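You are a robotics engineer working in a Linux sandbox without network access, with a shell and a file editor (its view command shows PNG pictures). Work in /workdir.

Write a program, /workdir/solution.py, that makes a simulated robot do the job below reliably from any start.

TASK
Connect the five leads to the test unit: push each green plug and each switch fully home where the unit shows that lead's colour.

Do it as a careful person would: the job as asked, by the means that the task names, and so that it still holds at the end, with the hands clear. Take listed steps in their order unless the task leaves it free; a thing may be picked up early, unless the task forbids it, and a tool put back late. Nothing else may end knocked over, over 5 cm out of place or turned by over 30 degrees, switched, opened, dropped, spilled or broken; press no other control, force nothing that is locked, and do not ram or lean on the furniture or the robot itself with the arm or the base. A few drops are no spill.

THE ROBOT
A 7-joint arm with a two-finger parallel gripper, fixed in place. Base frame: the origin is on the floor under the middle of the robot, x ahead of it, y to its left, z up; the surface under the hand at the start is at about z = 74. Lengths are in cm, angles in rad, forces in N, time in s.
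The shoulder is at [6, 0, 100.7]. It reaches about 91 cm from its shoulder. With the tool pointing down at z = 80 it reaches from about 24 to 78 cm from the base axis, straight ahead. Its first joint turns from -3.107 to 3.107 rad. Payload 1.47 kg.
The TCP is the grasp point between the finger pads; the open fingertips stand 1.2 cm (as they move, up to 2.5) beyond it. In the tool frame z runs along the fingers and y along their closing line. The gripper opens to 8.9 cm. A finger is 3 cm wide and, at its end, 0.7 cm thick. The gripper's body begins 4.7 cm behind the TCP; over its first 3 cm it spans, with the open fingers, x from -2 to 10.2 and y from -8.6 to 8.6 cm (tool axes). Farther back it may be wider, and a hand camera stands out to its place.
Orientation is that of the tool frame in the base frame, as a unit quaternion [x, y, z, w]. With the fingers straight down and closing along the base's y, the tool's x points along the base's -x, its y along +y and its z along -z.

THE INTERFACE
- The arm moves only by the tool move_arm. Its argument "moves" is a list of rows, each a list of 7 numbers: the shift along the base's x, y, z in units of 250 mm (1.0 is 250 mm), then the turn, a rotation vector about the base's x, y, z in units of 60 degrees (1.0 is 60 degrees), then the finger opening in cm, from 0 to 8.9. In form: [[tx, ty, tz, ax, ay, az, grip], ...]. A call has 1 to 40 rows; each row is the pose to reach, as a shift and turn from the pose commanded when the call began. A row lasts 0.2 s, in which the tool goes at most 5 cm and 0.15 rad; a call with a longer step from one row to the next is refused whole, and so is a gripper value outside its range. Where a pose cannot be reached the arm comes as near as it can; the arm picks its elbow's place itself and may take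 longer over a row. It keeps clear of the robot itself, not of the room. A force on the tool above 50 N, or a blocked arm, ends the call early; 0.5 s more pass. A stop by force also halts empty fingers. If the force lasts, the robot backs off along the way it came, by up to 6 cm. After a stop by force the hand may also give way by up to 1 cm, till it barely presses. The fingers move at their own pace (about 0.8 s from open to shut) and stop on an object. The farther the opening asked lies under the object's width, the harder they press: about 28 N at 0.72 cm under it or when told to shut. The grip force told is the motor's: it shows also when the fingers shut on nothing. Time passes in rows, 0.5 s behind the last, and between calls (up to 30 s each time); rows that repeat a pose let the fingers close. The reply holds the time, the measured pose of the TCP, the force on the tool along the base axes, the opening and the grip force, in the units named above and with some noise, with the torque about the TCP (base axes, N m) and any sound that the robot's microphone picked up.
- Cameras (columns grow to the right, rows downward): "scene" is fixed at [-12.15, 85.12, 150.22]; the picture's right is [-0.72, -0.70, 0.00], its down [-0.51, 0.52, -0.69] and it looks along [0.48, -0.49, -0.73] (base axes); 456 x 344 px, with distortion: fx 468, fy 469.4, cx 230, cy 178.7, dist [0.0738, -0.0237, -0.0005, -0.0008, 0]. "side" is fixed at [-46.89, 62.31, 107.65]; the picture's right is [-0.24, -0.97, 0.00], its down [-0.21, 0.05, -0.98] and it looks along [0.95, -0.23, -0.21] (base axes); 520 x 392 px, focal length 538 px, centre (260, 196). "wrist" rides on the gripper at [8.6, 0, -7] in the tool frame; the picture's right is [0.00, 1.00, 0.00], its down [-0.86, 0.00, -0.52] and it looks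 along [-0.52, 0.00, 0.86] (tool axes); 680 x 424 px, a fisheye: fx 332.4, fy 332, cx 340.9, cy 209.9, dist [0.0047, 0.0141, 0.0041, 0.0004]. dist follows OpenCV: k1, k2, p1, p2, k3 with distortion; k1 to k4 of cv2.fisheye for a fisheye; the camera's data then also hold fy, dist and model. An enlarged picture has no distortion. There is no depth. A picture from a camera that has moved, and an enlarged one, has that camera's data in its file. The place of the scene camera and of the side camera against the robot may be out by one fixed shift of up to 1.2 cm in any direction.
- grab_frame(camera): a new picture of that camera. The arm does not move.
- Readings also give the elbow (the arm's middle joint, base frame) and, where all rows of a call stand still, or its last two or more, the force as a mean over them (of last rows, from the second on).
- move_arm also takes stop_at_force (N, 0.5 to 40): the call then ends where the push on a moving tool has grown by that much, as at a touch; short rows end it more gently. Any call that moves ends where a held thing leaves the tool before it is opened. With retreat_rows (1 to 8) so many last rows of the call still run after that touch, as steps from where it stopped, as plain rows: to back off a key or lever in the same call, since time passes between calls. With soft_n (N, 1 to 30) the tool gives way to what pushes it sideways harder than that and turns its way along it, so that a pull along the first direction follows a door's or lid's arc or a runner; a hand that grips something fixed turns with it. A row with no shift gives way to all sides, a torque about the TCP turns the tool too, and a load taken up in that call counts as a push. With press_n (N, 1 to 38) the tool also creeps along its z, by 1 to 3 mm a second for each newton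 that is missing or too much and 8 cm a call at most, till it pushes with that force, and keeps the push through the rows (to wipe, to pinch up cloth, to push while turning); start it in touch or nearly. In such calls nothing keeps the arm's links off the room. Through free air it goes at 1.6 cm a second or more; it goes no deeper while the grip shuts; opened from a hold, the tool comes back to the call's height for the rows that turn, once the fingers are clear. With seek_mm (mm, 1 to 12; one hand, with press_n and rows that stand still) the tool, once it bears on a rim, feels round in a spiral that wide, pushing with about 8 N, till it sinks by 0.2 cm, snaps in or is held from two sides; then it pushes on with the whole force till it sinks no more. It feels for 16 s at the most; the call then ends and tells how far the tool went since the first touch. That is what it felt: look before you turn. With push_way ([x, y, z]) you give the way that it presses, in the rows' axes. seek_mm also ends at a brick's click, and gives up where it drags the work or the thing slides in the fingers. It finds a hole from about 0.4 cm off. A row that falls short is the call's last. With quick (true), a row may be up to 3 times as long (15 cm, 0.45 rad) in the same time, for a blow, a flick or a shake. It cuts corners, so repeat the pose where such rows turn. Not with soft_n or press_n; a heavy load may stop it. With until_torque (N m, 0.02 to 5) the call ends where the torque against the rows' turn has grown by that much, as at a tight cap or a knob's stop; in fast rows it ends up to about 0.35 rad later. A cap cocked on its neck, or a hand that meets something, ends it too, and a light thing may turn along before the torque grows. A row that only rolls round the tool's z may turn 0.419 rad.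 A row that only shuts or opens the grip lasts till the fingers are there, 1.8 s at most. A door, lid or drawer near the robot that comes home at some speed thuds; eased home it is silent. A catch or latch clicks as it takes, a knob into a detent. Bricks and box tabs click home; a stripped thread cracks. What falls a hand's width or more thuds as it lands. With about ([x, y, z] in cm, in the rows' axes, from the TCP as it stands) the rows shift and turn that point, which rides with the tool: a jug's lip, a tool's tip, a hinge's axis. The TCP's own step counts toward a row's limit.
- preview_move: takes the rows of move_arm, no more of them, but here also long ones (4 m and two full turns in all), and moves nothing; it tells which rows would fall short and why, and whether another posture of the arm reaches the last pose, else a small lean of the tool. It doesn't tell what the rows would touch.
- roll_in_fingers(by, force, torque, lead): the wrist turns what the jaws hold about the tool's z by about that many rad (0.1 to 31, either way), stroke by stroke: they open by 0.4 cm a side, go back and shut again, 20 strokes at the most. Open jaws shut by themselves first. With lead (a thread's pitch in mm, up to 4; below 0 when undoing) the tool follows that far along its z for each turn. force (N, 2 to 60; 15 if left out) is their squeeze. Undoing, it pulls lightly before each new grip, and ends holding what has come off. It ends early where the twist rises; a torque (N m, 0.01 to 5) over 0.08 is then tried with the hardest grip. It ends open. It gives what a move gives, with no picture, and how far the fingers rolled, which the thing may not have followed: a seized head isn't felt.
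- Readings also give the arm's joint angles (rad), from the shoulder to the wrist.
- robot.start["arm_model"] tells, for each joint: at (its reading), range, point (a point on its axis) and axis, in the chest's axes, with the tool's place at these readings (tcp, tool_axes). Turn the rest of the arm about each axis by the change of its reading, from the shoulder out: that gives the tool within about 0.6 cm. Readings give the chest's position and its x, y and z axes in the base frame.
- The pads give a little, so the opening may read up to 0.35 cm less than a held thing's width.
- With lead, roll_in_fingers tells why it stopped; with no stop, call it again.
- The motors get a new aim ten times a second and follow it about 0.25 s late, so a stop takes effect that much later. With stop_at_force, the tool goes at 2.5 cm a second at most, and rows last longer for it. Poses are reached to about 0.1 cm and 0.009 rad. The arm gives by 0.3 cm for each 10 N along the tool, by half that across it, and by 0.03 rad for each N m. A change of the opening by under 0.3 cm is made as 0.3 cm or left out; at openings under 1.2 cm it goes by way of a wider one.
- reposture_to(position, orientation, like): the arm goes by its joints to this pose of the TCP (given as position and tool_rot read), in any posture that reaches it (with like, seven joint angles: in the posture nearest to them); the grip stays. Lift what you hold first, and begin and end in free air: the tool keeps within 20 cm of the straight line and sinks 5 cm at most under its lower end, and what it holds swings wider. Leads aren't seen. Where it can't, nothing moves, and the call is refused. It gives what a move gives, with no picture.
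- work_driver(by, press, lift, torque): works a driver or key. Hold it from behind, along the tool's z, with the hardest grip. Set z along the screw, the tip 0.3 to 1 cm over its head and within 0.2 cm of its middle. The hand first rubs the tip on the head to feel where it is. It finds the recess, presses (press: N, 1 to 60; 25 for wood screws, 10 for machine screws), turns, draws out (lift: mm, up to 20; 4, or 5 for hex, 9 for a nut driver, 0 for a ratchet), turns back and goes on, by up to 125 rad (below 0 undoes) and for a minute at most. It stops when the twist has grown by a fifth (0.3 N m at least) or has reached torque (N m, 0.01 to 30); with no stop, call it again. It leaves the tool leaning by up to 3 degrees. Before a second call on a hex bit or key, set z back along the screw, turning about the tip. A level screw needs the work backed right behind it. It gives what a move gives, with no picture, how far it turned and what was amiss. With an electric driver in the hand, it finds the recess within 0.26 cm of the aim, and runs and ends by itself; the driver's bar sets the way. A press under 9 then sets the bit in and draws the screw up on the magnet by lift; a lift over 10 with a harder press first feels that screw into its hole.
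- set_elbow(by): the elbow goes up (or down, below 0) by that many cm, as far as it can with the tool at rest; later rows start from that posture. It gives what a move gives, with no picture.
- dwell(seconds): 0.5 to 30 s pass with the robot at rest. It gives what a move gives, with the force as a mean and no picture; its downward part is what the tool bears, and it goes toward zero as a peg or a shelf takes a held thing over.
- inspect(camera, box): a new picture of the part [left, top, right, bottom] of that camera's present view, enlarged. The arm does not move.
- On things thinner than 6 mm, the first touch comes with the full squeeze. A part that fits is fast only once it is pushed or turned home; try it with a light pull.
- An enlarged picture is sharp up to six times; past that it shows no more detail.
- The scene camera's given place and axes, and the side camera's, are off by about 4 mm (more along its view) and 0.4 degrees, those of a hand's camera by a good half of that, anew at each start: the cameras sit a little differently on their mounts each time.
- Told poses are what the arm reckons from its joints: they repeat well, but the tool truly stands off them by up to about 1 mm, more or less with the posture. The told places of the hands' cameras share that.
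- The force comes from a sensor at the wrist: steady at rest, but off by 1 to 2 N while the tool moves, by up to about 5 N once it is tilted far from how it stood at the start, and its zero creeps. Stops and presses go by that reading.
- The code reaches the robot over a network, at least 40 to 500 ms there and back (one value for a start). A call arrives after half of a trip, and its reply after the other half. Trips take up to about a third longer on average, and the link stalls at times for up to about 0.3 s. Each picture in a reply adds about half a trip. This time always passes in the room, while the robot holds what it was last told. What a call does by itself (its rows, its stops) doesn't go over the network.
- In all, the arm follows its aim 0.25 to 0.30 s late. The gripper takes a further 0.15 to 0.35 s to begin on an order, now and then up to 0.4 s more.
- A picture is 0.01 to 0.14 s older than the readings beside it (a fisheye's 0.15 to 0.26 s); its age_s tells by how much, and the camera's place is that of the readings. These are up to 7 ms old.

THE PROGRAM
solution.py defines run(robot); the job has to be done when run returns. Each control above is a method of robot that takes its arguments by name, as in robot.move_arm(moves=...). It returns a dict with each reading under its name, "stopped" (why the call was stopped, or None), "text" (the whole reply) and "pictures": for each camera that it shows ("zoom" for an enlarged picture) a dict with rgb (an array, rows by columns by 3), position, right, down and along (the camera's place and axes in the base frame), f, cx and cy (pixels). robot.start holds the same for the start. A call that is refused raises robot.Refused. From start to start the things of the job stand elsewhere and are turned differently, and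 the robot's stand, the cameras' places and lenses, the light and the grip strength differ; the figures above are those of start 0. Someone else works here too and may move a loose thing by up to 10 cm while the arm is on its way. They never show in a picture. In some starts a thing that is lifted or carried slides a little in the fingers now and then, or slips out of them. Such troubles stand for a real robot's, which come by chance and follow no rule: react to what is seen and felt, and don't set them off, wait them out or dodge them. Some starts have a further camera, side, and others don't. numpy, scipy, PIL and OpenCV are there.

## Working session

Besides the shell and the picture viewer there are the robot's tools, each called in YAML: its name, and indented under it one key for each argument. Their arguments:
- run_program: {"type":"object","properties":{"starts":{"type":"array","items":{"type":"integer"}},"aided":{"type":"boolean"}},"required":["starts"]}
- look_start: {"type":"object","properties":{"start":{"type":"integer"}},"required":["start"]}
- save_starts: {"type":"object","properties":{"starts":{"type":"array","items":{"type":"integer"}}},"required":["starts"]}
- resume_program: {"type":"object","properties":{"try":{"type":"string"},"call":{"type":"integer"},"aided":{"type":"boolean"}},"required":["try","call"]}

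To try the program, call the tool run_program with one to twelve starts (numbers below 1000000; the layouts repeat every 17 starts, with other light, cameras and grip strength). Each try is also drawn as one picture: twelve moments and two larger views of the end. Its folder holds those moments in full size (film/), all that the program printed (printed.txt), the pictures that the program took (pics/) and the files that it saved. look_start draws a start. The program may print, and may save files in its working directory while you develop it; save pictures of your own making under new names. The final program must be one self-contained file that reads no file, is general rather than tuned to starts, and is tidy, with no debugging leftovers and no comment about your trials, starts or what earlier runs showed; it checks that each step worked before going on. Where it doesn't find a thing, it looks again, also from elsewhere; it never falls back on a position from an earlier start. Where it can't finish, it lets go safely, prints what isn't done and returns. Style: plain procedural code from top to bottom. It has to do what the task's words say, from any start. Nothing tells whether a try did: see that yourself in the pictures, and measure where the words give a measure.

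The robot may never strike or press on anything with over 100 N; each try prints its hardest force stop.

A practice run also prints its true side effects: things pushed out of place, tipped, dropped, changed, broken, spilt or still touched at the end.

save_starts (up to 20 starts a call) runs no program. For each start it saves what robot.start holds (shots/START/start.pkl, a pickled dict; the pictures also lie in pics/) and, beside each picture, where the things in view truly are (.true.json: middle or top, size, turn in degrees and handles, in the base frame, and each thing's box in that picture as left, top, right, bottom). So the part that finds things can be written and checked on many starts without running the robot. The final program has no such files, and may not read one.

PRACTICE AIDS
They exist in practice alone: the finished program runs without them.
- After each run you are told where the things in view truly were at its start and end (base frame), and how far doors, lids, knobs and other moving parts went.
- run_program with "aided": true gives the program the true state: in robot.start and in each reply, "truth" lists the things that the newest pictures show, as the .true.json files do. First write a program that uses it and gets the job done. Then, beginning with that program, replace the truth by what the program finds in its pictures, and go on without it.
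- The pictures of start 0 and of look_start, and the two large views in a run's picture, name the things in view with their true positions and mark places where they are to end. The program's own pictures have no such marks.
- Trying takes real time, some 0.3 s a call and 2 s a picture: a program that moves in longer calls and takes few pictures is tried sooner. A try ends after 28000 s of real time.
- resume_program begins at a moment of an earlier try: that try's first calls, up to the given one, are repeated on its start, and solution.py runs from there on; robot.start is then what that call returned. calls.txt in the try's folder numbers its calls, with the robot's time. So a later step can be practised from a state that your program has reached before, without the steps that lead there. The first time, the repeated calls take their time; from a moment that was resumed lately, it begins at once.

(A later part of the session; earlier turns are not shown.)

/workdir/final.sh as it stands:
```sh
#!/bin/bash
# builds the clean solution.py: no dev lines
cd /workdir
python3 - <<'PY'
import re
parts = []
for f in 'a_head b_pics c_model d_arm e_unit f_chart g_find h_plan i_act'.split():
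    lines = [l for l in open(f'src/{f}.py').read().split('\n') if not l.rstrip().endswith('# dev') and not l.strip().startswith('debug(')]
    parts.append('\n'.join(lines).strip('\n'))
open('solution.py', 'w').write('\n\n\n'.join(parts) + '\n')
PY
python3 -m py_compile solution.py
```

View /workdir/runs/042_start129/film.png

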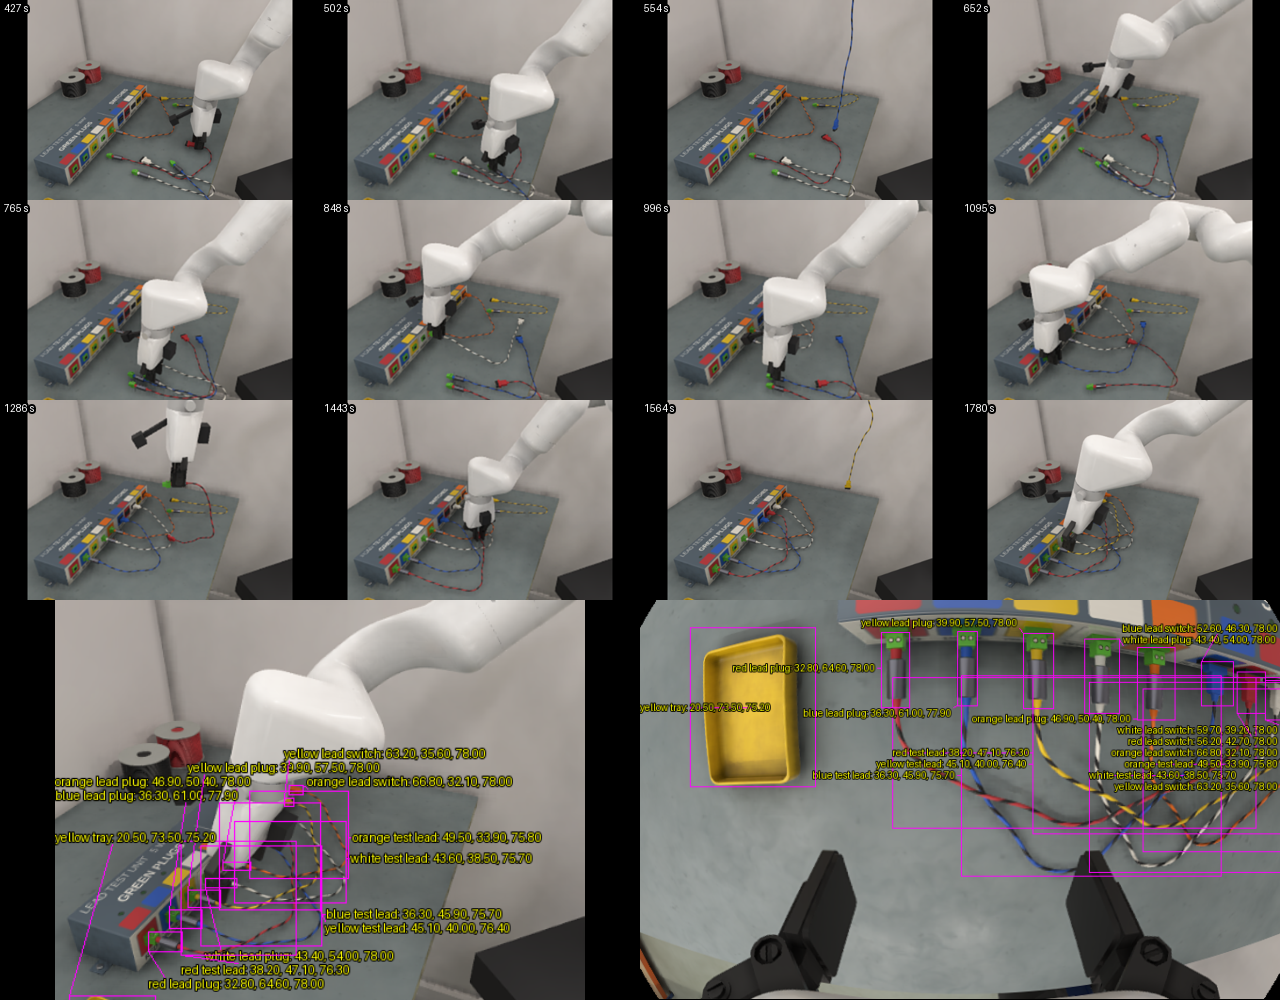

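resume_program:
  try: "038_start129"
  call: 909

```text
start 129: the program ran to its end; ended at 2229 s after 117 calls; force stops 0; side effects: none; picture: runs/043_start129/film.png
truly, at the start (base frame, cm): white test lead middle [21.0, 37.9, 74.3]; white lead plug middle [27.9, 48.3, 74.7], turned -46.0 degrees; white lead switch middle [32.2, 45.4, 74.5], turned -45.0 degrees; red test lead middle [31.3, 43.0, 74.3]; red lead plug middle [38.2, 53.7, 74.7], turned -44.0 degrees; red lead switch middle [41.8, 50.9, 74.5], turned -44.0 degrees; orange test lead middle [34.9, 31.3, 74.3]; orange lead plug middle [40.9, 42.3, 74.7], turned -40.0 degrees; orange lead switch middle [45.4, 39.9, 74.5], turned -41.0 degrees; blue test lead middle [36.9, 39.9, 74.4]; blue lead plug middle [46.1, 48.4, 74.7], turned -56.0 degrees; blue lead switch middle [49.5, 44.6, 74.5], turned -60.0 degrees; yellow test lead middle [59.9, 17.3, 74.3]; yellow lead plug middle [63.5, 29.2, 74.7], turned -29.0 degrees; yellow lead switch middle [68.4, 27.7, 74.5], turned -29.0 degrees
truly, at the end (base frame, cm): white test lead middle [43.7, 38.5, 76.0]; white lead plug middle [43.4, 54.0, 78.0], turned -45.0 degrees; white lead switch middle [59.7, 39.2, 78.0], turned -45.0 degrees; red test lead middle [38.1, 47.2, 75.9]; red lead plug middle [32.8, 64.6, 78.0], turned -44.0 degrees; red lead switch middle [56.2, 42.7, 78.0], turned -45.0 degrees; orange test lead middle [49.6, 33.9, 75.7]; orange lead plug middle [46.9, 50.4, 78.0], turned -45.0 degrees; orange lead switch middle [66.8, 32.1, 78.0], turned -45.0 degrees; blue test lead middle [37.7, 45.8, 76.3]; blue lead plug middle [36.3, 61.0, 77.9], turned 135.0 degrees; blue lead switch middle [52.6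, 46.2, 78.0], turned 135.0 degrees; yellow test lead middle [45.2, 40.1, 76.1]; yellow lead plug middle [39.9, 57.5, 78.0], turned -44.0 degrees; yellow lead switch middle [63.2, 35.6, 78.0], turned -45.0 degrees; yellow tray middle [20.5, 73.5, 75.2], turned -45.0 degrees
All five leads are connected.
```

run_program:
  starts: [136,137,138,139,140,141,142,143,144,145,146,147]
  aided: false

```text
start 136: the program ran to its end; ended at 1357 s after 669 calls; force stops 0; side effects: none; picture: runs/044_start136/film.png
truly, at the start (base frame, cm): white test lead middle [18.6, 58.1, 74.3]; white lead plug middle [26.5, 67.7, 74.7], turned -51.0 degrees; white lead switch middle [30.4, 64.5, 74.5], turned -51.0 degrees; red test lead middle [22.3, 44.9, 74.3]; red lead plug middle [30.1, 54.7, 74.7], turned -51.0 degrees; red lead switch middle [34.1, 51.5, 74.5], turned -51.0 degrees; orange test lead middle [38.2, 38.0, 74.3]; orange lead plug middle [42.2, 49.8, 74.7], turned -31.0 degrees; orange lead switch middle [47.0, 48.1, 74.5], turned -31.0 degrees; blue test lead middle [36.4, 30.9, 74.3]; blue lead plug middle [44.3, 40.5, 74.7], turned -48.0 degrees; blue lead switch middle [48.1, 37.5, 74.5], turned -51.0 degrees; yellow test lead middle [45.1, 23.9, 74.3]; yellow lead plug middle [55.2, 31.2, 74.7], turned -66.0 degrees; yellow lead switch middle [58.2, 27.1, 74.5], turned -66.0 degrees
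truly, at the end (base frame, cm): white test lead middle [40.1, 42.5, 76.2]; white lead plug middle [39.8, 57.5, 77.9], turned -45.0 degrees; white lead switch middle [56.1, 42.7, 78.0], turned 134.0 degrees; red test lead middle [34.6, 50.6, 76.1]; red lead plug middle [29.2, 68.1, 78.0], turned -44.0 degrees; red lead switch middle [52.6, 46.3, 78.0], turned -45.0 degrees; orange test lead middle [46.0, 37.4, 75.8]; orange lead plug middle [43.4, 54.0, 77.9], turned -45.0 degrees; orange lead switch middle [63.2, 35.6, 78.0], turned -45.0 degrees; blue test lead middle [33.0, 49.0, 75.9]; blue lead plug middle [32.8, 64.6, 77.9], turned -45.0 degrees; blue lead switch middle [49.1, 49.8, 78.0], turned -45.0 degrees; yellow test lead middle [41.5, 43.6, 76.7]; yellow lead plug middle [36.3, 61.0, 78.0], turned -45.0 degrees; yellow lead switch middle [59.7, 39.2, 78.0], turned -45.0 degrees; yellow tray middle [17.0, 77.1, 75.2], turned -45.0 degrees
All five leads are connected.

start 137: the program ran to its end; ended at 1575 s after 750 calls; force stops 0; side effects: none; picture: runs/044_start137/film.png
truly, at the start (base frame, cm): white test lead middle [36.4, 8.0, 74.3]; white lead plug middle [46.5, 15.3, 74.7], turned -66.0 degrees; white lead switch middle [49.5, 11.2, 74.5], turned -66.0 degrees; red test lead middle [38.4, -4.0, 74.5]; red lead plug middle [47.1, 4.7, 74.7], turned -60.0 degrees; red lead switch middle [51.1, 1.3, 74.5], turned -60.0 degrees; orange test lead middle [37.4, -4.8, 74.3]; orange lead plug middle [49.9, -4.0, 74.7], turned -98.0 degrees; orange lead switch middle [50.1, -9.3, 74.5], turned -95.0 degrees; blue test lead middle [41.1, -16.2, 74.3]; blue lead plug middle [53.2, -13.2, 74.7], turned -88.0 degrees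; blue lead switch middle [54.4, -18.1, 74.5], turned -88.0 degrees; yellow test lead middle [42.8, -25.1, 74.3]; yellow lead plug middle [55.0, -22.2, 74.7], turned -89.0 degrees; yellow lead switch middle [56.2, -27.1, 74.5], turned -89.0 degrees
truly, at the end (base frame, cm): white test lead middle [48.1, -8.5, 75.7]; white lead plug middle [58.8, 2.5, 78.0], turned -90.0 degrees; white lead switch middle [59.9, -19.5, 78.0], turned -90.0 degrees; red test lead middle [50.3, 1.2, 75.9]; red lead plug middle [58.8, 17.5, 78.0], turned -90.0 degrees; red lead switch middle [59.9, -14.5, 78.0], turned -90.0 degrees; orange test lead middle [48.9, -16.1, 76.0]; orange lead plug middle [58.8, -2.5, 78.0], turned -90.0 degrees; orange lead switch middle [59.9, -29.5, 78.0], turned -90.0 degrees; blue test lead middle [48.0, 1.5, 75.8]; blue lead plug middle [58.8, 12.5, 78.0], turned -90.0 degrees; blue lead switch middle [59.9, -9.5, 78.0], turned -90.0 degrees; yellow test lead middle [50.2, -8.6, 76.4]; yellow lead plug middle [58.8, 7.5, 78.0], turned -90.0 degrees; yellow lead switch middle [59.9, -24.5, 78.0], turned -90.0 degrees; yellow tray middle [56.5, 32.5, 75.2], turned -90.0 degrees
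All five leads are connected.

start 138: the program ran to its end; ended at 1239 s after 650 calls; force stops 0; side effects: none; picture: runs/044_start138/film.png
truly, at the start (base frame, cm): white test lead middle [11.9, 48.7, 74.3]; white lead plug middle [21.4, 56.7, 74.7], turned -62.0 degrees; white lead switch middle [24.7, 52.8, 74.5], turned -62.0 degrees; red test lead middle [30.5, 46.6, 74.3]; red lead plug middle [33.0, 58.8, 74.7], turned -24.0 degrees; red lead switch middle [38.1, 57.8, 74.5], turned -24.0 degrees; orange test lead middle [33.1, 35.8, 74.3]; orange lead plug middle [37.5, 47.4, 74.7], turned -33.0 degrees; orange lead switch middle [42.3, 45.6, 74.5], turned -33.0 degrees; blue test lead middle [41.1, 27.0, 74.3]; blue lead plug middle [44.9, 38.8, 74.7], turned -30.0 degrees; blue lead switch middle [49.8, 37.3, 74.5], turned -30.0 degrees; yellow test lead middle [48.9, 19.1, 74.3]; yellow lead plug middle [53.7, 30.6, 74.7], turned -35.0 degrees; yellow lead switch middle [58.4, 28.7, 74.5], turned -35.0 degrees; yellow tray middle [17.0, 77.1, 75.2], turned -45.0 degrees
truly, at the end (base frame, cm): white test lead middle [40.0, 42.0, 76.0]; white lead plug middle [39.8, 57.5, 78.0], turned -45.0 degrees; white lead switch middle [56.2, 42.7, 78.0], turned -45.0 degrees; red test lead middle [34.6, 50.7, 75.9]; red lead plug middle [29.2, 68.1, 78.0], turned -45.0 degrees; red lead switch middle [52.6, 46.3, 78.0], turned -45.0 degrees; orange test lead middle [46.0, 37.4, 75.9]; orange lead plug middle [43.4, 54.0, 77.9], turned -45.0 degrees; orange lead switch middle [63.2, 35.6, 78.0], turned -45.0 degrees; blue test lead middle [33.0, 49.2, 75.7]; blue lead plug middle [32.8, 64.6, 78.0], turned -45.0 degrees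; blue lead switch middle [49.1, 49.8, 78.0], turned -45.0 degrees; yellow test lead middle [41.7, 43.6, 76.1]; yellow lead plug middle [36.3, 61.0, 78.0], turned -44.0 degrees; yellow lead switch middle [59.7, 39.2, 78.0], turned -45.0 degrees; yellow tray middle [17.0, 77.1, 75.2], turned -45.0 degrees
All five leads are connected.

start 139: the program ran to its end; ended at 1460 s after 722 calls; force stops 0; side effects: none; picture: runs/044_start139/film.png
truly, at the start (base frame, cm): white test lead middle [38.7, 19.7, 74.3]; white lead plug middle [48.7, 27.1, 74.7], turned -66.0 degrees; white lead switch middle [51.8, 22.9, 74.5], turned -66.0 degrees; red test lead middle [39.3, 11.8, 74.3]; red lead plug middle [50.7, 16.9, 74.7], turned -78.0 degrees; red lead switch middle [52.7, 12.2, 74.5], turned -78.0 degrees; orange test lead middle [42.3, 2.1, 74.3]; orange lead plug middle [54.5, 5.0, 74.7], turned -89.0 degrees; orange lead switch middle [55.7, 0.0, 74.5], turned -89.0 degrees; blue test lead middle [37.2, -6.7, 74.3]; blue lead plug middle [49.3, -3.8, 74.7], turned -88.0 degrees; blue lead switch middle [50.5, -8.7, 74.5], turned -88.0 degrees; yellow test lead middle [44.3, -26.8, 74.3]; yellow lead plug middle [55.0, -20.4, 74.7], turned -71.0 degrees; yellow lead switch middle [57.6, -24.8, 74.5], turned -71.0 degrees
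truly, at the end (base frame, cm): white test lead middle [48.0, 1.5, 75.7]; white lead plug middle [58.8, 12.5, 78.0], turned -90.0 degrees; white lead switch middle [59.9, -9.5, 78.0], turned -90.0 degrees; red test lead middle [50.3, 11.3, 76.1]; red lead plug middle [58.8, 27.5, 78.0], turned -90.0 degrees; red lead switch middle [59.9, -4.5, 78.0], turned -90.0 degrees; orange test lead middle [49.0, -6.2, 75.8]; orange lead plug middle [58.8, 7.5, 78.0], turned -90.0 degrees; orange lead switch middle [59.9, -19.5, 78.0], turned -90.0 degrees; blue test lead middle [48.0, 11.5, 75.9]; blue lead plug middle [58.8, 22.5, 78.0], turned -90.0 degrees; blue lead switch middle [59.9, 0.5, 78.0], turned -90.0 degrees; yellow test lead middle [50.2, 1.4, 76.5]; yellow lead plug middle [58.8, 17.5, 78.0], turned -90.0 degrees; yellow lead switch middle [59.9, -14.5, 78.0], turned -90.0 degrees; yellow tray middle [56.5, 42.5, 75.2], turned -90.0 degrees
All five leads are connected.

start 140: the program ran to its end; ended at 1473 s after 745 calls; force stops 0; side effects: none; picture: runs/044_start140/film.png
truly, at the start (base frame, cm): white test lead middle [31.1, 36.9, 74.4]; white lead plug middle [30.1, 49.3, 74.7], turned -7.0 degrees; white lead switch middle [35.2, 49.7, 74.5], turned -7.0 degrees; red test lead middle [28.2, 31.9, 74.3]; red lead plug middle [37.9, 39.7, 74.7], turned -63.0 degrees; red lead switch middle [41.1, 35.7, 74.5], turned -63.0 degrees; orange test lead middle [42.9, 26.2, 74.3]; orange lead plug middle [48.7, 37.2, 74.7], turned -40.0 degrees; orange lead switch middle [53.2, 34.8, 74.5], turned -40.0 degrees; blue test lead middle [44.8, 15.8, 74.3]; blue lead plug middle [51.6, 26.2, 74.7], turned -45.0 degrees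; blue lead switch middle [55.9, 23.4, 74.5], turned -45.0 degrees; yellow test lead middle [51.1, 8.4, 74.3]; yellow lead plug middle [59.2, 17.9, 74.7], turned -53.0 degrees; yellow lead switch middle [63.1, 14.5, 74.5], turned -53.0 degrees
truly, at the end (base frame, cm): white test lead middle [47.1, 28.0, 75.6]; white lead plug middle [46.9, 43.4, 78.0], turned -45.0 degrees; white lead switch middle [63.2, 28.6, 78.0], turned -45.0 degrees; red test lead middle [41.7, 36.3, 76.2]; red lead plug middle [36.4, 53.9, 78.0], turned -43.0 degrees; red lead switch middle [59.7, 32.1, 78.0], turned -45.0 degrees; orange test lead middle [53.1, 23.3, 75.7]; orange lead plug middle [50.5, 39.8, 78.0], turned -45.0 degrees; orange lead switch middle [70.3, 21.5, 78.0], turned -45.0 degrees; blue test lead middle [40.0, 34.9, 76.0]; blue lead plug middle [39.8, 50.4, 77.9], turned -45.0 degrees; blue lead switch middle [56.2, 35.6, 78.1], turned -45.0 degrees; yellow test lead middle [48.9, 29.4, 76.2]; yellow lead plug middle [43.4, 46.9, 78.0], turned -45.0 degrees; yellow lead switch middle [66.8, 25.0, 78.0], turned -45.0 degrees; yellow tray middle [24.0, 62.9, 75.2], turned -45.0 degrees
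All five leads are connected.

start 141: the program ran to its end; ended at 1481 s after 672 calls; force stops 0; side effects: none; picture: runs/044_start141/film.png
truly, at the start (base frame, cm): white test lead middle [19.2, 51.1, 74.3]; white lead plug middle [29.0, 58.7, 74.7], turned -64.0 degrees; white lead switch middle [32.2, 54.7, 74.5], turned -64.0 degrees; red test lead middle [31.8, 42.8, 74.3]; red lead plug middle [38.1, 53.5, 74.7], turned -42.0 degrees; red lead switch middle [42.5, 51.0, 74.5], turned -42.0 degrees; orange test lead middle [39.2, 37.6, 74.3]; orange lead plug middle [46.7, 47.6, 74.7], turned -49.0 degrees; orange lead switch middle [50.8, 44.5, 74.5], turned -49.0 degrees; blue test lead middle [47.1, 28.3, 74.3]; blue lead plug middle [52.9, 39.3, 74.7], turned -40.0 degrees; blue lead switch middle [57.5, 36.9, 74.5], turned -40.0 degrees; yellow test lead middle [49.3, 14.3, 74.3]; yellow lead plug middle [53.7, 26.0, 74.7], turned -33.0 degrees; yellow lead switch middle [58.5, 24.2, 74.5], turned -33.0 degrees; yellow tray middle [20.5, 73.5, 75.2], turned -45.0 degrees
truly, at the end (base frame, cm): white test lead middle [43.5, 38.5, 76.0]; white lead plug middle [43.4, 54.0, 78.0], turned -45.0 degrees; white lead switch middle [59.7, 39.2, 78.0], turned -45.0 degrees; red test lead middle [38.1, 47.0, 75.9]; red lead plug middle [32.8, 64.6, 78.0], turned -45.0 degrees; red lead switch middle [56.1, 42.7, 78.0], turned -45.0 degrees; orange test lead middle [49.5, 33.8, 75.9]; orange lead plug middle [46.9, 50.4, 78.0], turned -45.0 degrees; orange lead switch middle [66.8, 32.1, 78.0], turned -45.0 degrees; blue test lead middle [36.5, 45.6, 75.7]; blue lead plug middle [36.3, 61.0, 78.0], turned -45.0 degrees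; blue lead switch middle [52.6, 46.3, 78.0], turned -45.0 degrees; yellow test lead middle [45.2, 40.1, 76.1]; yellow lead plug middle [39.9, 57.5, 78.0], turned -45.0 degrees; yellow lead switch middle [63.2, 35.6, 78.0], turned -45.0 degrees; yellow tray middle [20.5, 73.5, 75.2], turned -45.0 degrees
All five leads are connected.

start 142: the program ran to its end; ended at 1409 s after 738 calls; force stops 0; side effects: none; picture: runs/044_start142/film.png
truly, at the start (base frame, cm): white test lead middle [31.7, 23.2, 74.3]; white lead plug middle [44.1, 24.2, 74.7], turned -97.0 degrees; white lead switch middle [44.5, 19.1, 74.5], turned -97.0 degrees; red test lead middle [37.2, 14.1, 74.3]; red lead plug middle [49.5, 12.4, 74.7], turned -110.0 degrees; red lead switch middle [48.8, 7.3, 74.5], turned -110.0 degrees; orange test lead middle [33.5, 1.9, 74.3]; orange lead plug middle [45.9, 2.5, 74.7], turned -99.0 degrees; orange lead switch middle [46.2, -2.6, 74.5], turned -99.0 degrees; blue test lead middle [34.4, -14.5, 74.3]; blue lead plug middle [45.3, -8.4, 74.7], turned -73.0 degrees; blue lead switch middle [47.8, -12.9, 74.5], turned -73.0 degrees; yellow test lead middle [34.7, -24.5, 74.3]; yellow lead plug middle [46.9, -21.6, 74.7], turned -89.0 degrees; yellow lead switch middle [48.0, -26.6, 74.5], turned -89.0 degrees
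truly, at the end (base frame, cm): white test lead middle [43.1, -3.5, 75.7]; white lead plug middle [53.8, 7.5, 78.0], turned -90.0 degrees; white lead switch middle [54.9, -14.5, 78.0], turned -90.0 degrees; red test lead middle [45.3, 6.4, 76.0]; red lead plug middle [53.8, 22.5, 78.0], turned -90.0 degrees; red lead switch middle [54.9, -9.5, 78.0], turned -90.0 degrees; orange test lead middle [43.9, -11.5, 75.9]; orange lead plug middle [53.8, 2.5, 78.0], turned -90.0 degrees; orange lead switch middle [54.9, -24.5, 78.0], turned -90.0 degrees; blue test lead middle [43.1, 6.5, 75.7]; blue lead plug middle [53.8, 17.5, 78.0], turned -90.0 degrees; blue lead switch middle [54.9, -4.5, 78.0], turned -90.0 degrees; yellow test lead middle [45.2, -3.6, 76.4]; yellow lead plug middle [53.8, 12.5, 78.0], turned -90.0 degrees; yellow lead switch middle [54.9, -19.5, 78.0], turned -90.0 degrees; yellow tray middle [51.5, 37.5, 75.2], turned -90.0 degrees
All five leads are connected.

start 143: the program ran to its end; ended at 1413 s after 691 calls; force stops 0; side effects: none; picture: runs/044_start143/film.png
truly, at the start (base frame, cm): white test lead middle [34.9, 19.5, 74.3]; white lead plug middle [47.3, 20.7, 74.7], turned -96.0 degrees; white lead switch middle [47.8, 15.7, 74.5], turned -96.0 degrees; red test lead middle [40.9, 7.6, 74.3]; red lead plug middle [52.7, 11.5, 74.7], turned -84.0 degrees; red lead switch middle [54.3, 6.6, 74.5], turned -84.0 degrees; orange test lead middle [42.0, 0.5, 74.3]; orange lead plug middle [54.3, 2.6, 74.7], turned -92.0 degrees; orange lead switch middle [55.2, -2.4, 74.5], turned -92.0 degrees; blue test lead middle [36.6, -13.9, 74.3]; blue lead plug middle [47.7, -7.7, 74.7], turned -73.0 degrees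; blue lead switch middle [49.9, -12.3, 74.5], turned -73.0 degrees; yellow test lead middle [30.7, -16.3, 74.3]; yellow lead plug middle [42.3, -11.8, 74.7], turned -89.0 degrees; yellow lead switch middle [44.3, -17.5, 74.5], turned -81.0 degrees
truly, at the end (base frame, cm): white test lead middle [48.0, -3.5, 75.9]; white lead plug middle [58.8, 7.5, 78.0], turned -90.0 degrees; white lead switch middle [59.9, -14.5, 78.0], turned -90.0 degrees; red test lead middle [50.3, 6.4, 75.9]; red lead plug middle [58.8, 22.5, 78.0], turned -90.0 degrees; red lead switch middle [59.9, -9.5, 78.0], turned -90.0 degrees; orange test lead middle [49.0, -11.1, 75.9]; orange lead plug middle [58.8, 2.5, 78.0], turned -90.0 degrees; orange lead switch middle [59.9, -24.5, 78.0], turned -90.0 degrees; blue test lead middle [48.0, 6.5, 75.6]; blue lead plug middle [58.8, 17.5, 77.9], turned -90.0 degrees; blue lead switch middle [59.9, -4.5, 78.0], turned -90.0 degrees; yellow test lead middle [50.3, -3.6, 76.1]; yellow lead plug middle [58.8, 12.5, 78.0], turned -90.0 degrees; yellow lead switch middle [59.9, -19.5, 78.0], turned -90.0 degrees; yellow tray middle [56.5, 37.5, 75.2], turned -90.0 degrees
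All five leads are connected.

start 144: the program ran to its end; ended at 1475 s after 705 calls; force stops 0; side effects: none; picture: runs/044_start144/film.png
truly, at the start (base frame, cm): white test lead middle [33.8, 26.6, 74.3]; white lead plug middle [46.3, 26.6, 74.7], turned -102.0 degrees; white lead switch middle [46.3, 21.5, 74.5], turned -102.0 degrees; red test lead middle [32.6, 12.8, 74.3]; red lead plug middle [44.4, 16.7, 74.7], turned -84.0 degrees; red lead switch middle [46.0, 11.8, 74.5], turned -84.0 degrees; orange test lead middle [37.0, 5.3, 74.3]; orange lead plug middle [49.2, 8.0, 74.7], turned -90.0 degrees; orange lead switch middle [50.3, 3.0, 74.5], turned -90.0 degrees; blue test lead middle [33.6, -4.6, 74.4]; blue lead plug middle [45.7, -1.6, 74.7], turned -91.0 degrees; blue lead switch middle [47.0, -7.4, 74.8], turned -91.0 degrees; yellow test lead middle [35.9, -9.6, 74.3]; yellow lead plug middle [48.0, -12.3, 74.7], turned -112.0 degrees; yellow lead switch middle [47.0, -17.4, 74.5], turned -115.0 degrees; yellow tray middle [51.5, 42.5, 75.2], turned -90.0 degrees
truly, at the end (base frame, cm): white test lead middle [43.0, 1.5, 75.9]; white lead plug middle [53.8, 12.5, 78.0], turned -90.0 degrees; white lead switch middle [54.9, -9.5, 78.0], turned -90.0 degrees; red test lead middle [45.3, 11.4, 75.8]; red lead plug middle [53.8, 27.5, 78.0], turned -90.0 degrees; red lead switch middle [54.9, -4.5, 77.9], turned -90.0 degrees; orange test lead middle [44.0, -6.1, 75.9]; orange lead plug middle [53.8, 7.5, 78.0], turned -90.0 degrees; orange lead switch middle [54.9, -19.5, 78.0], turned -90.0 degrees; blue test lead middle [43.1, 11.5, 75.7]; blue lead plug middle [53.8, 22.5, 78.0], turned -90.0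 degrees; blue lead switch middle [54.9, 0.5, 78.0], turned -90.0 degrees; yellow test lead middle [45.3, 1.4, 76.1]; yellow lead plug middle [53.8, 17.5, 78.0], turned -90.0 degrees; yellow lead switch middle [54.9, -14.5, 78.0], turned -90.0 degrees; yellow tray middle [51.5, 42.5, 75.2], turned -90.0 degrees
All five leads are connected.

start 145: the program ran to its end; ended at 1288 s after 620 calls; force stops 0; side effects: none; picture: runs/044_start145/film.png
truly, at the start (base frame, cm): white test lead middle [10.1, 60.8, 74.3]; white lead plug middle [21.4, 66.3, 74.7], turned -76.0 degrees; white lead switch middle [23.6, 61.6, 74.5], turned -76.0 degrees; red test lead middle [26.3, 40.0, 74.3]; red lead plug middle [28.9, 52.2, 74.7], turned -24.0 degrees; red lead switch middle [33.9, 51.2, 74.5], turned -24.0 degrees; orange test lead middle [33.6, 30.7, 74.4]; orange lead plug middle [35.3, 43.1, 74.7], turned -20.0 degrees; orange lead switch middle [40.4, 42.4, 74.5], turned -21.0 degrees; blue test lead middle [35.1, 27.5, 74.3]; blue lead plug middle [42.0, 37.9, 74.7], turned -43.0 degrees; blue lead switch middle [46.2, 35.1, 74.5], turned -43.0 degrees; yellow test lead middle [40.3, 18.8, 74.3]; yellow lead plug middle [46.3, 29.7, 74.7], turned -41.0 degrees; yellow lead switch middle [50.8, 27.2, 74.5], turned -41.0 degrees
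truly, at the end (base frame, cm): white test lead middle [36.4, 38.5, 75.9]; white lead plug middle [36.3, 54.0, 78.0], turned -45.0 degrees; white lead switch middle [52.6, 39.2, 78.0], turned -45.0 degrees; red test lead middle [31.1, 47.2, 75.8]; red lead plug middle [25.7, 64.6, 78.0], turned -45.0 degrees; red lead switch middle [49.1, 42.7, 78.0], turned -45.0 degrees; orange test lead middle [42.5, 33.8, 75.9]; orange lead plug middle [39.8, 50.4, 78.0], turned -45.0 degrees; orange lead switch middle [59.7, 32.1, 78.0], turned -45.0 degrees; blue test lead middle [29.5, 45.5, 75.6]; blue lead plug middle [29.2, 61.0, 78.0], turned -45.0 degrees; blue lead switch middle [45.5, 46.3, 78.0], turned -45.0 degrees; yellow test lead middle [38.2, 40.1, 76.1]; yellow lead plug middle [32.8, 57.5, 78.0], turned -45.0 degrees; yellow lead switch middle [56.2, 35.6, 78.0], turned -45.0 degrees; yellow tray middle [13.4, 73.5, 75.2], turned -45.0 degrees
All five leads are connected.

start 146: the program ran to its end; ended at 1414 s after 670 calls; force stops 0; side effects: none; picture: runs/044_start146/film.png
truly, at the start (base frame, cm): white test lead middle [21.0, 37.9, 74.3]; white lead plug middle [27.9, 48.3, 74.7], turned -46.0 degrees; white lead switch middle [32.2, 45.4, 74.5], turned -45.0 degrees; red test lead middle [31.3, 43.0, 74.3]; red lead plug middle [38.2, 53.7, 74.7], turned -44.0 degrees; red lead switch middle [41.8, 50.9, 74.5], turned -44.0 degrees; orange test lead middle [34.9, 31.3, 74.3]; orange lead plug middle [40.9, 42.3, 74.7], turned -40.0 degrees; orange lead switch middle [45.4, 39.9, 74.5], turned -41.0 degrees; blue test lead middle [36.9, 39.9, 74.4]; blue lead plug middle [46.1, 48.4, 74.7], turned -56.0 degrees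; blue lead switch middle [49.5, 44.6, 74.5], turned -60.0 degrees; yellow test lead middle [59.9, 17.3, 74.3]; yellow lead plug middle [63.5, 29.2, 74.7], turned -29.0 degrees; yellow lead switch middle [68.4, 27.7, 74.5], turned -29.0 degrees
truly, at the end (base frame, cm): white test lead middle [43.5, 38.4, 76.0]; white lead plug middle [43.4, 54.0, 77.9], turned -45.0 degrees; white lead switch middle [59.7, 39.2, 78.0], turned -45.0 degrees; red test lead middle [38.2, 47.1, 76.0]; red lead plug middle [32.8, 64.6, 78.0], turned -45.0 degrees; red lead switch middle [56.2, 42.7, 78.0], turned -45.0 degrees; orange test lead middle [49.6, 33.9, 75.8]; orange lead plug middle [46.9, 50.4, 78.0], turned -45.0 degrees; orange lead switch middle [66.8, 32.1, 78.0], turned -45.0 degrees; blue test lead middle [36.4, 45.6, 75.9]; blue lead plug middle [36.3, 61.1, 78.0], turned -45.0 degrees; blue lead switch middle [52.6, 46.3, 78.0], turned -45.0 degrees; yellow test lead middle [45.2, 40.1, 76.2]; yellow lead plug middle [39.8, 57.5, 78.0], turned -45.0 degrees; yellow lead switch middle [63.2, 35.6, 78.0], turned -45.0 degrees; yellow tray middle [20.5, 73.5, 75.2], turned -45.0 degrees
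All five leads are connected.

start 147: the program ran to its end; ended at 1339 s after 692 calls; force stops 0; side effects: none; picture: runs/044_start147/film.png
truly, at the start (base frame, cm): white test lead middle [42.5, 30.0, 74.3]; white lead plug middle [54.5, 26.6, 74.7], turned -117.0 degrees; white lead switch middle [53.1, 21.7, 74.5], turned -117.0 degrees; red test lead middle [41.8, 9.1, 74.3]; red lead plug middle [54.2, 10.6, 74.7], turned -95.0 degrees; red lead switch middle [54.8, 5.5, 74.5], turned -95.0 degrees; orange test lead middle [38.1, -5.9, 74.3]; orange lead plug middle [47.9, 0.8, 74.7], turned -67.0 degrees; orange lead switch middle [51.5, -2.4, 74.5], turned -73.0 degrees; blue test lead middle [40.1, -10.7, 74.3]; blue lead plug middle [52.8, -9.7, 74.7], turned -90.0 degrees; blue lead switch middle [52.7, -14.8, 74.5], turned -95.0 degrees; yellow test lead middle [42.0, -22.4, 74.3]; yellow lead plug middle [54.0, -19.1, 74.7], turned -87.0 degrees; yellow lead switch middle [55.4, -24.0, 74.5], turned -87.0 degrees
truly, at the end (base frame, cm): white test lead middle [48.0, -3.5, 76.0]; white lead plug middle [58.8, 7.5, 78.0], turned -90.0 degrees; white lead switch middle [59.9, -14.5, 78.0], turned -90.0 degrees; red test lead middle [50.3, 6.4, 75.9]; red lead plug middle [58.8, 22.5, 78.0], turned -90.0 degrees; red lead switch middle [59.9, -9.5, 78.0], turned -90.0 degrees; orange test lead middle [48.9, -11.1, 75.8]; orange lead plug middle [58.8, 2.5, 78.0], turned -90.0 degrees; orange lead switch middle [59.9, -24.5, 77.9], turned -90.0 degrees; blue test lead middle [48.0, 6.5, 75.7]; blue lead plug middle [58.8, 17.5, 78.0], turned -90.0 degrees; blue lead switch middle [59.9, -4.5, 78.0], turned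 -90.0 degrees; yellow test lead middle [50.3, -3.6, 76.2]; yellow lead plug middle [58.8, 12.5, 78.0], turned -90.0 degrees; yellow lead switch middle [59.9, -19.5, 78.0], turned -90.0 degrees; yellow tray middle [56.5, 37.5, 75.2], turned -90.0 degrees
All five leads are connected.
```

```bash
cd /workdir; cp solution.py /tmp/now.py; ./final.sh; cmp solution.py /tmp/now.py && echo "solution.py is the clean build"; cp solution.py solution_044.txt; grep -n "open(\|pickle\|debug\|SLIP\|truth" solution.py; ls runs/044_start136 runs/044_start136/film; cat runs/044_start1*/printed.txt | sort | uniq -c; grep -il "thud\|left the tool" -r runs/044_start1*/*.txt; awk '{print $4}' runs/044_start136/calls.txt | sort | uniq -c; cat t_o.py; cat t_z.py
```

```text
solution.py is the clean build
runs/044_start136:
calls.txt
film
film.png
pics
printed.txt
solution.py

runs/044_start136/film:
00_0s.png
01_39s.png
02_83s.png
03_143s.png
04_210s.png
05_304s.png
06_425s.png
07_611s.png
08_798s.png
09_991s.png
10_1163s.png
11_1357s.png
     12 All five leads are connected.
     83 grab_frame
     27 inspect
    552 move_arm
      7 reposture_to
exec(open('dev.py').read())
# top views (unit frame) merged from the wide pictures between pairs of calls
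run=sys.argv[1]; job,V,fm=clean_run(run); ims=[]
for a in sys.argv[2:]:
    lo,hi=map(int,a.split('-')); views=[V(c) for c in fm if lo<=c<=hi and 'wrist' in fm[c]]
    tops=np.array([sample(v['rgb'],project(v,apply(job['unit'],chart_points()))) for v in views])
    d=[]
    for v in views:
        eye=eye_of(job,v); tool=inverse(job['unit'])@v['pose']@inverse(job['camera']@job['mount'])
        seen=in_picture(v,project(v,apply(job['unit'],chart_points())))&~shadow(OPEN_FINGERS,tool,eye)
        d.append(np.linalg.norm(chart_points()-eye,axis=-1)+1000*~seen)
    k=np.argmin(d,0); im=np.take_along_axis(tops,k[None,...,None],0)[0][::-1,::-1][40:500,100:860].copy(); cv2.putText(im,a,(4,20),0,0.6,(255,255,0),2); ims.append(im)
sheet(ims,2)
exec(open('dev.py').read())
# all enlarged pictures of some clean runs, small
for n,run in enumerate(sys.argv[1:]):
    calls=[int(l.split()[0]) for l in open(run+'/calls.txt') if l.split()[-1] in('grab_frame','inspect')]
    files=sorted([f for f in os.listdir(run+'/pics') if f.endswith('.png') and not f.startswith('000')],key=lambda f:int(f.split('_')[0]))
    ims=[];g=0
    for c,f in zip(calls,files):
        if 'zoom' not in f: g+=1; continue
        im=cv2.resize(cv2.imread(f'{run}/pics/{f}')[...,::-1],(170,170),interpolation=cv2.INTER_AREA); cv2.putText(im,'%d (%d)'%(c,g),(3,15),0,0.5,(255,255,0),1); ims.append(im); g=0
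    sheet(ims,10,f'tmp/z{n}.png')
cv2.imwrite('tmp/a.png',np.vstack([np.pad(cv2.imread(f'tmp/z{n}.png'),((0,12),(0,0),(0,0)),constant_values=255) for n in range(len(sys.argv)-1)]))
```

View /workdir/runs/044_start136/film.png

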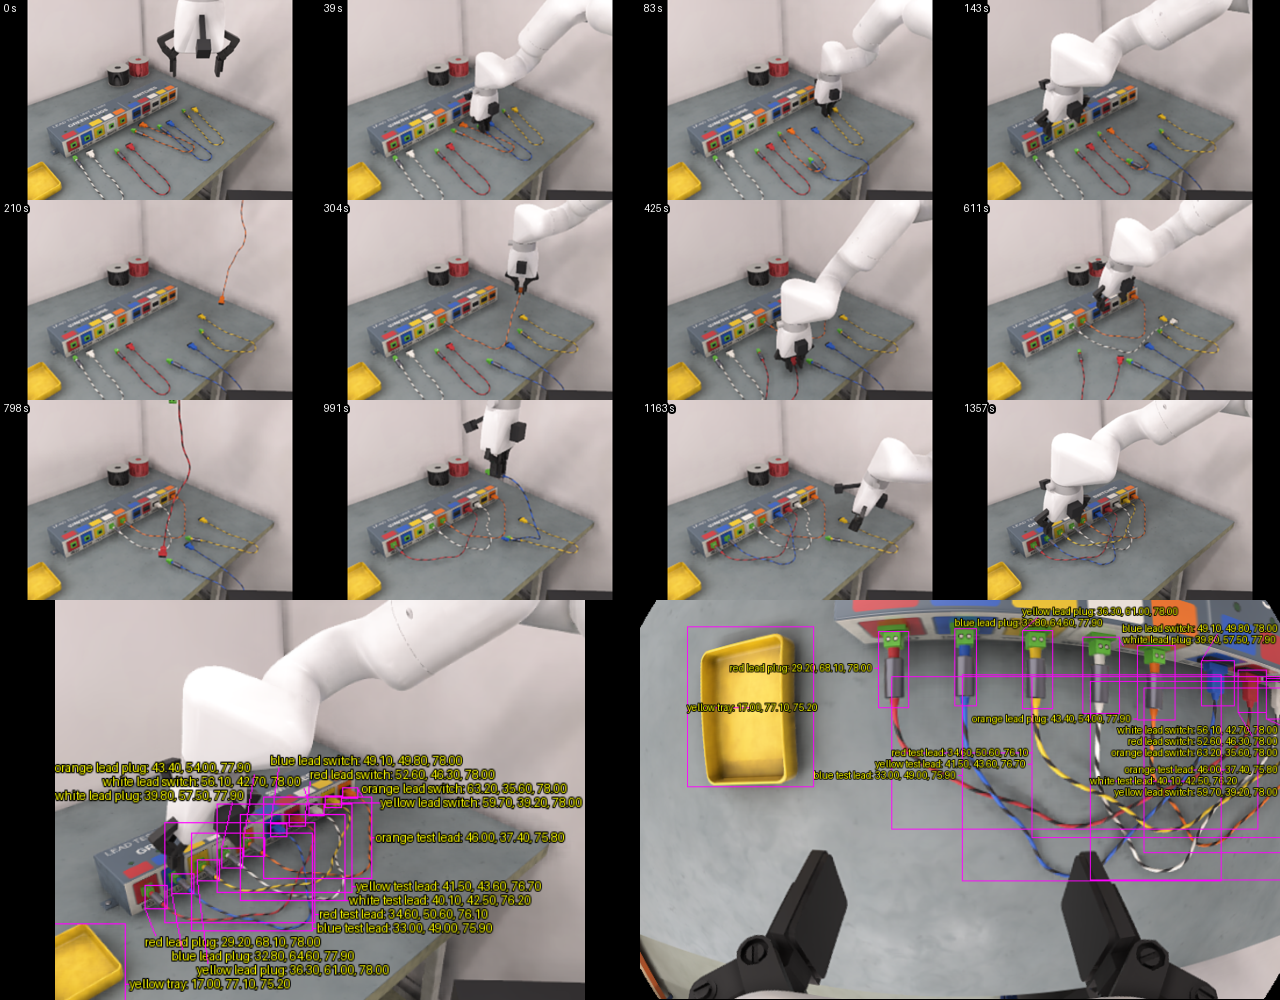

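```bash
cd /workdir; cmp solution.py runs/044_start147/solution.py && echo same as run; python3 - <<'EOF'
import glob,re
for d in sorted(glob.glob('runs/044_start*')):
    c=[l.split() for l in open(d+'/calls.txt')]
    t=[float(x[1]) for x in c]; s=''.join({'move_arm':'m','inspect':'i','grab_frame':'g'}.get(x[3],'r') for x in c)
    steps=[]
    for m in re.finditer(r'gi(?:[mr]+i)?([mr]+)(ig|g)',s):
        steps.append((m.group(2)=='ig', t[m.end(1)-1]-t[m.start(1)]))
    print(d[9:], 'in-hand looks',s.count('ig'),'| carried to socket',sum(a for a,_ in steps),'| other handlings (s):',[round(b) for a,b in steps if not a])
EOF
```

```text
same as run
start136 in-hand looks 10 | carried to socket 10 | other handlings (s): [28, 26, 24, 25, 23, 22, 32]
start137 in-hand looks 10 | carried to socket 10 | other handlings (s): [33, 29, 29, 24, 31, 30, 26, 27]
start138 in-hand looks 10 | carried to socket 10 | other handlings (s): [26, 23, 22, 22, 23, 22]
start139 in-hand looks 10 | carried to socket 10 | other handlings (s): [30, 25, 23, 27, 16, 24, 22]
start140 in-hand looks 10 | carried to socket 10 | other handlings (s): [26, 27, 24, 28, 26, 22, 21, 32]
start141 in-hand looks 10 | carried to socket 10 | other handlings (s): [33, 26, 25, 27, 28, 23]
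start142 in-hand looks 10 | carried to socket 10 | other handlings (s): [26, 23, 26, 23, 24, 15, 20, 24]
start143 in-hand looks 10 | carried to socket 10 | other handlings (s): [32, 24, 22, 24, 28, 25]
start144 in-hand looks 10 | carried to socket 10 | other handlings (s): [33, 27, 26, 26, 24, 25]
start145 in-hand looks 10 | carried to socket 10 | other handlings (s): [28, 26, 26, 25, 22]
start146 in-hand looks 10 | carried to socket 10 | other handlings (s): [28, 31, 26, 27, 25, 24, 30]
start147 in-hand looks 10 | carried to socket 10 | other handlings (s): [25, 26, 24, 21, 30, 27]
```

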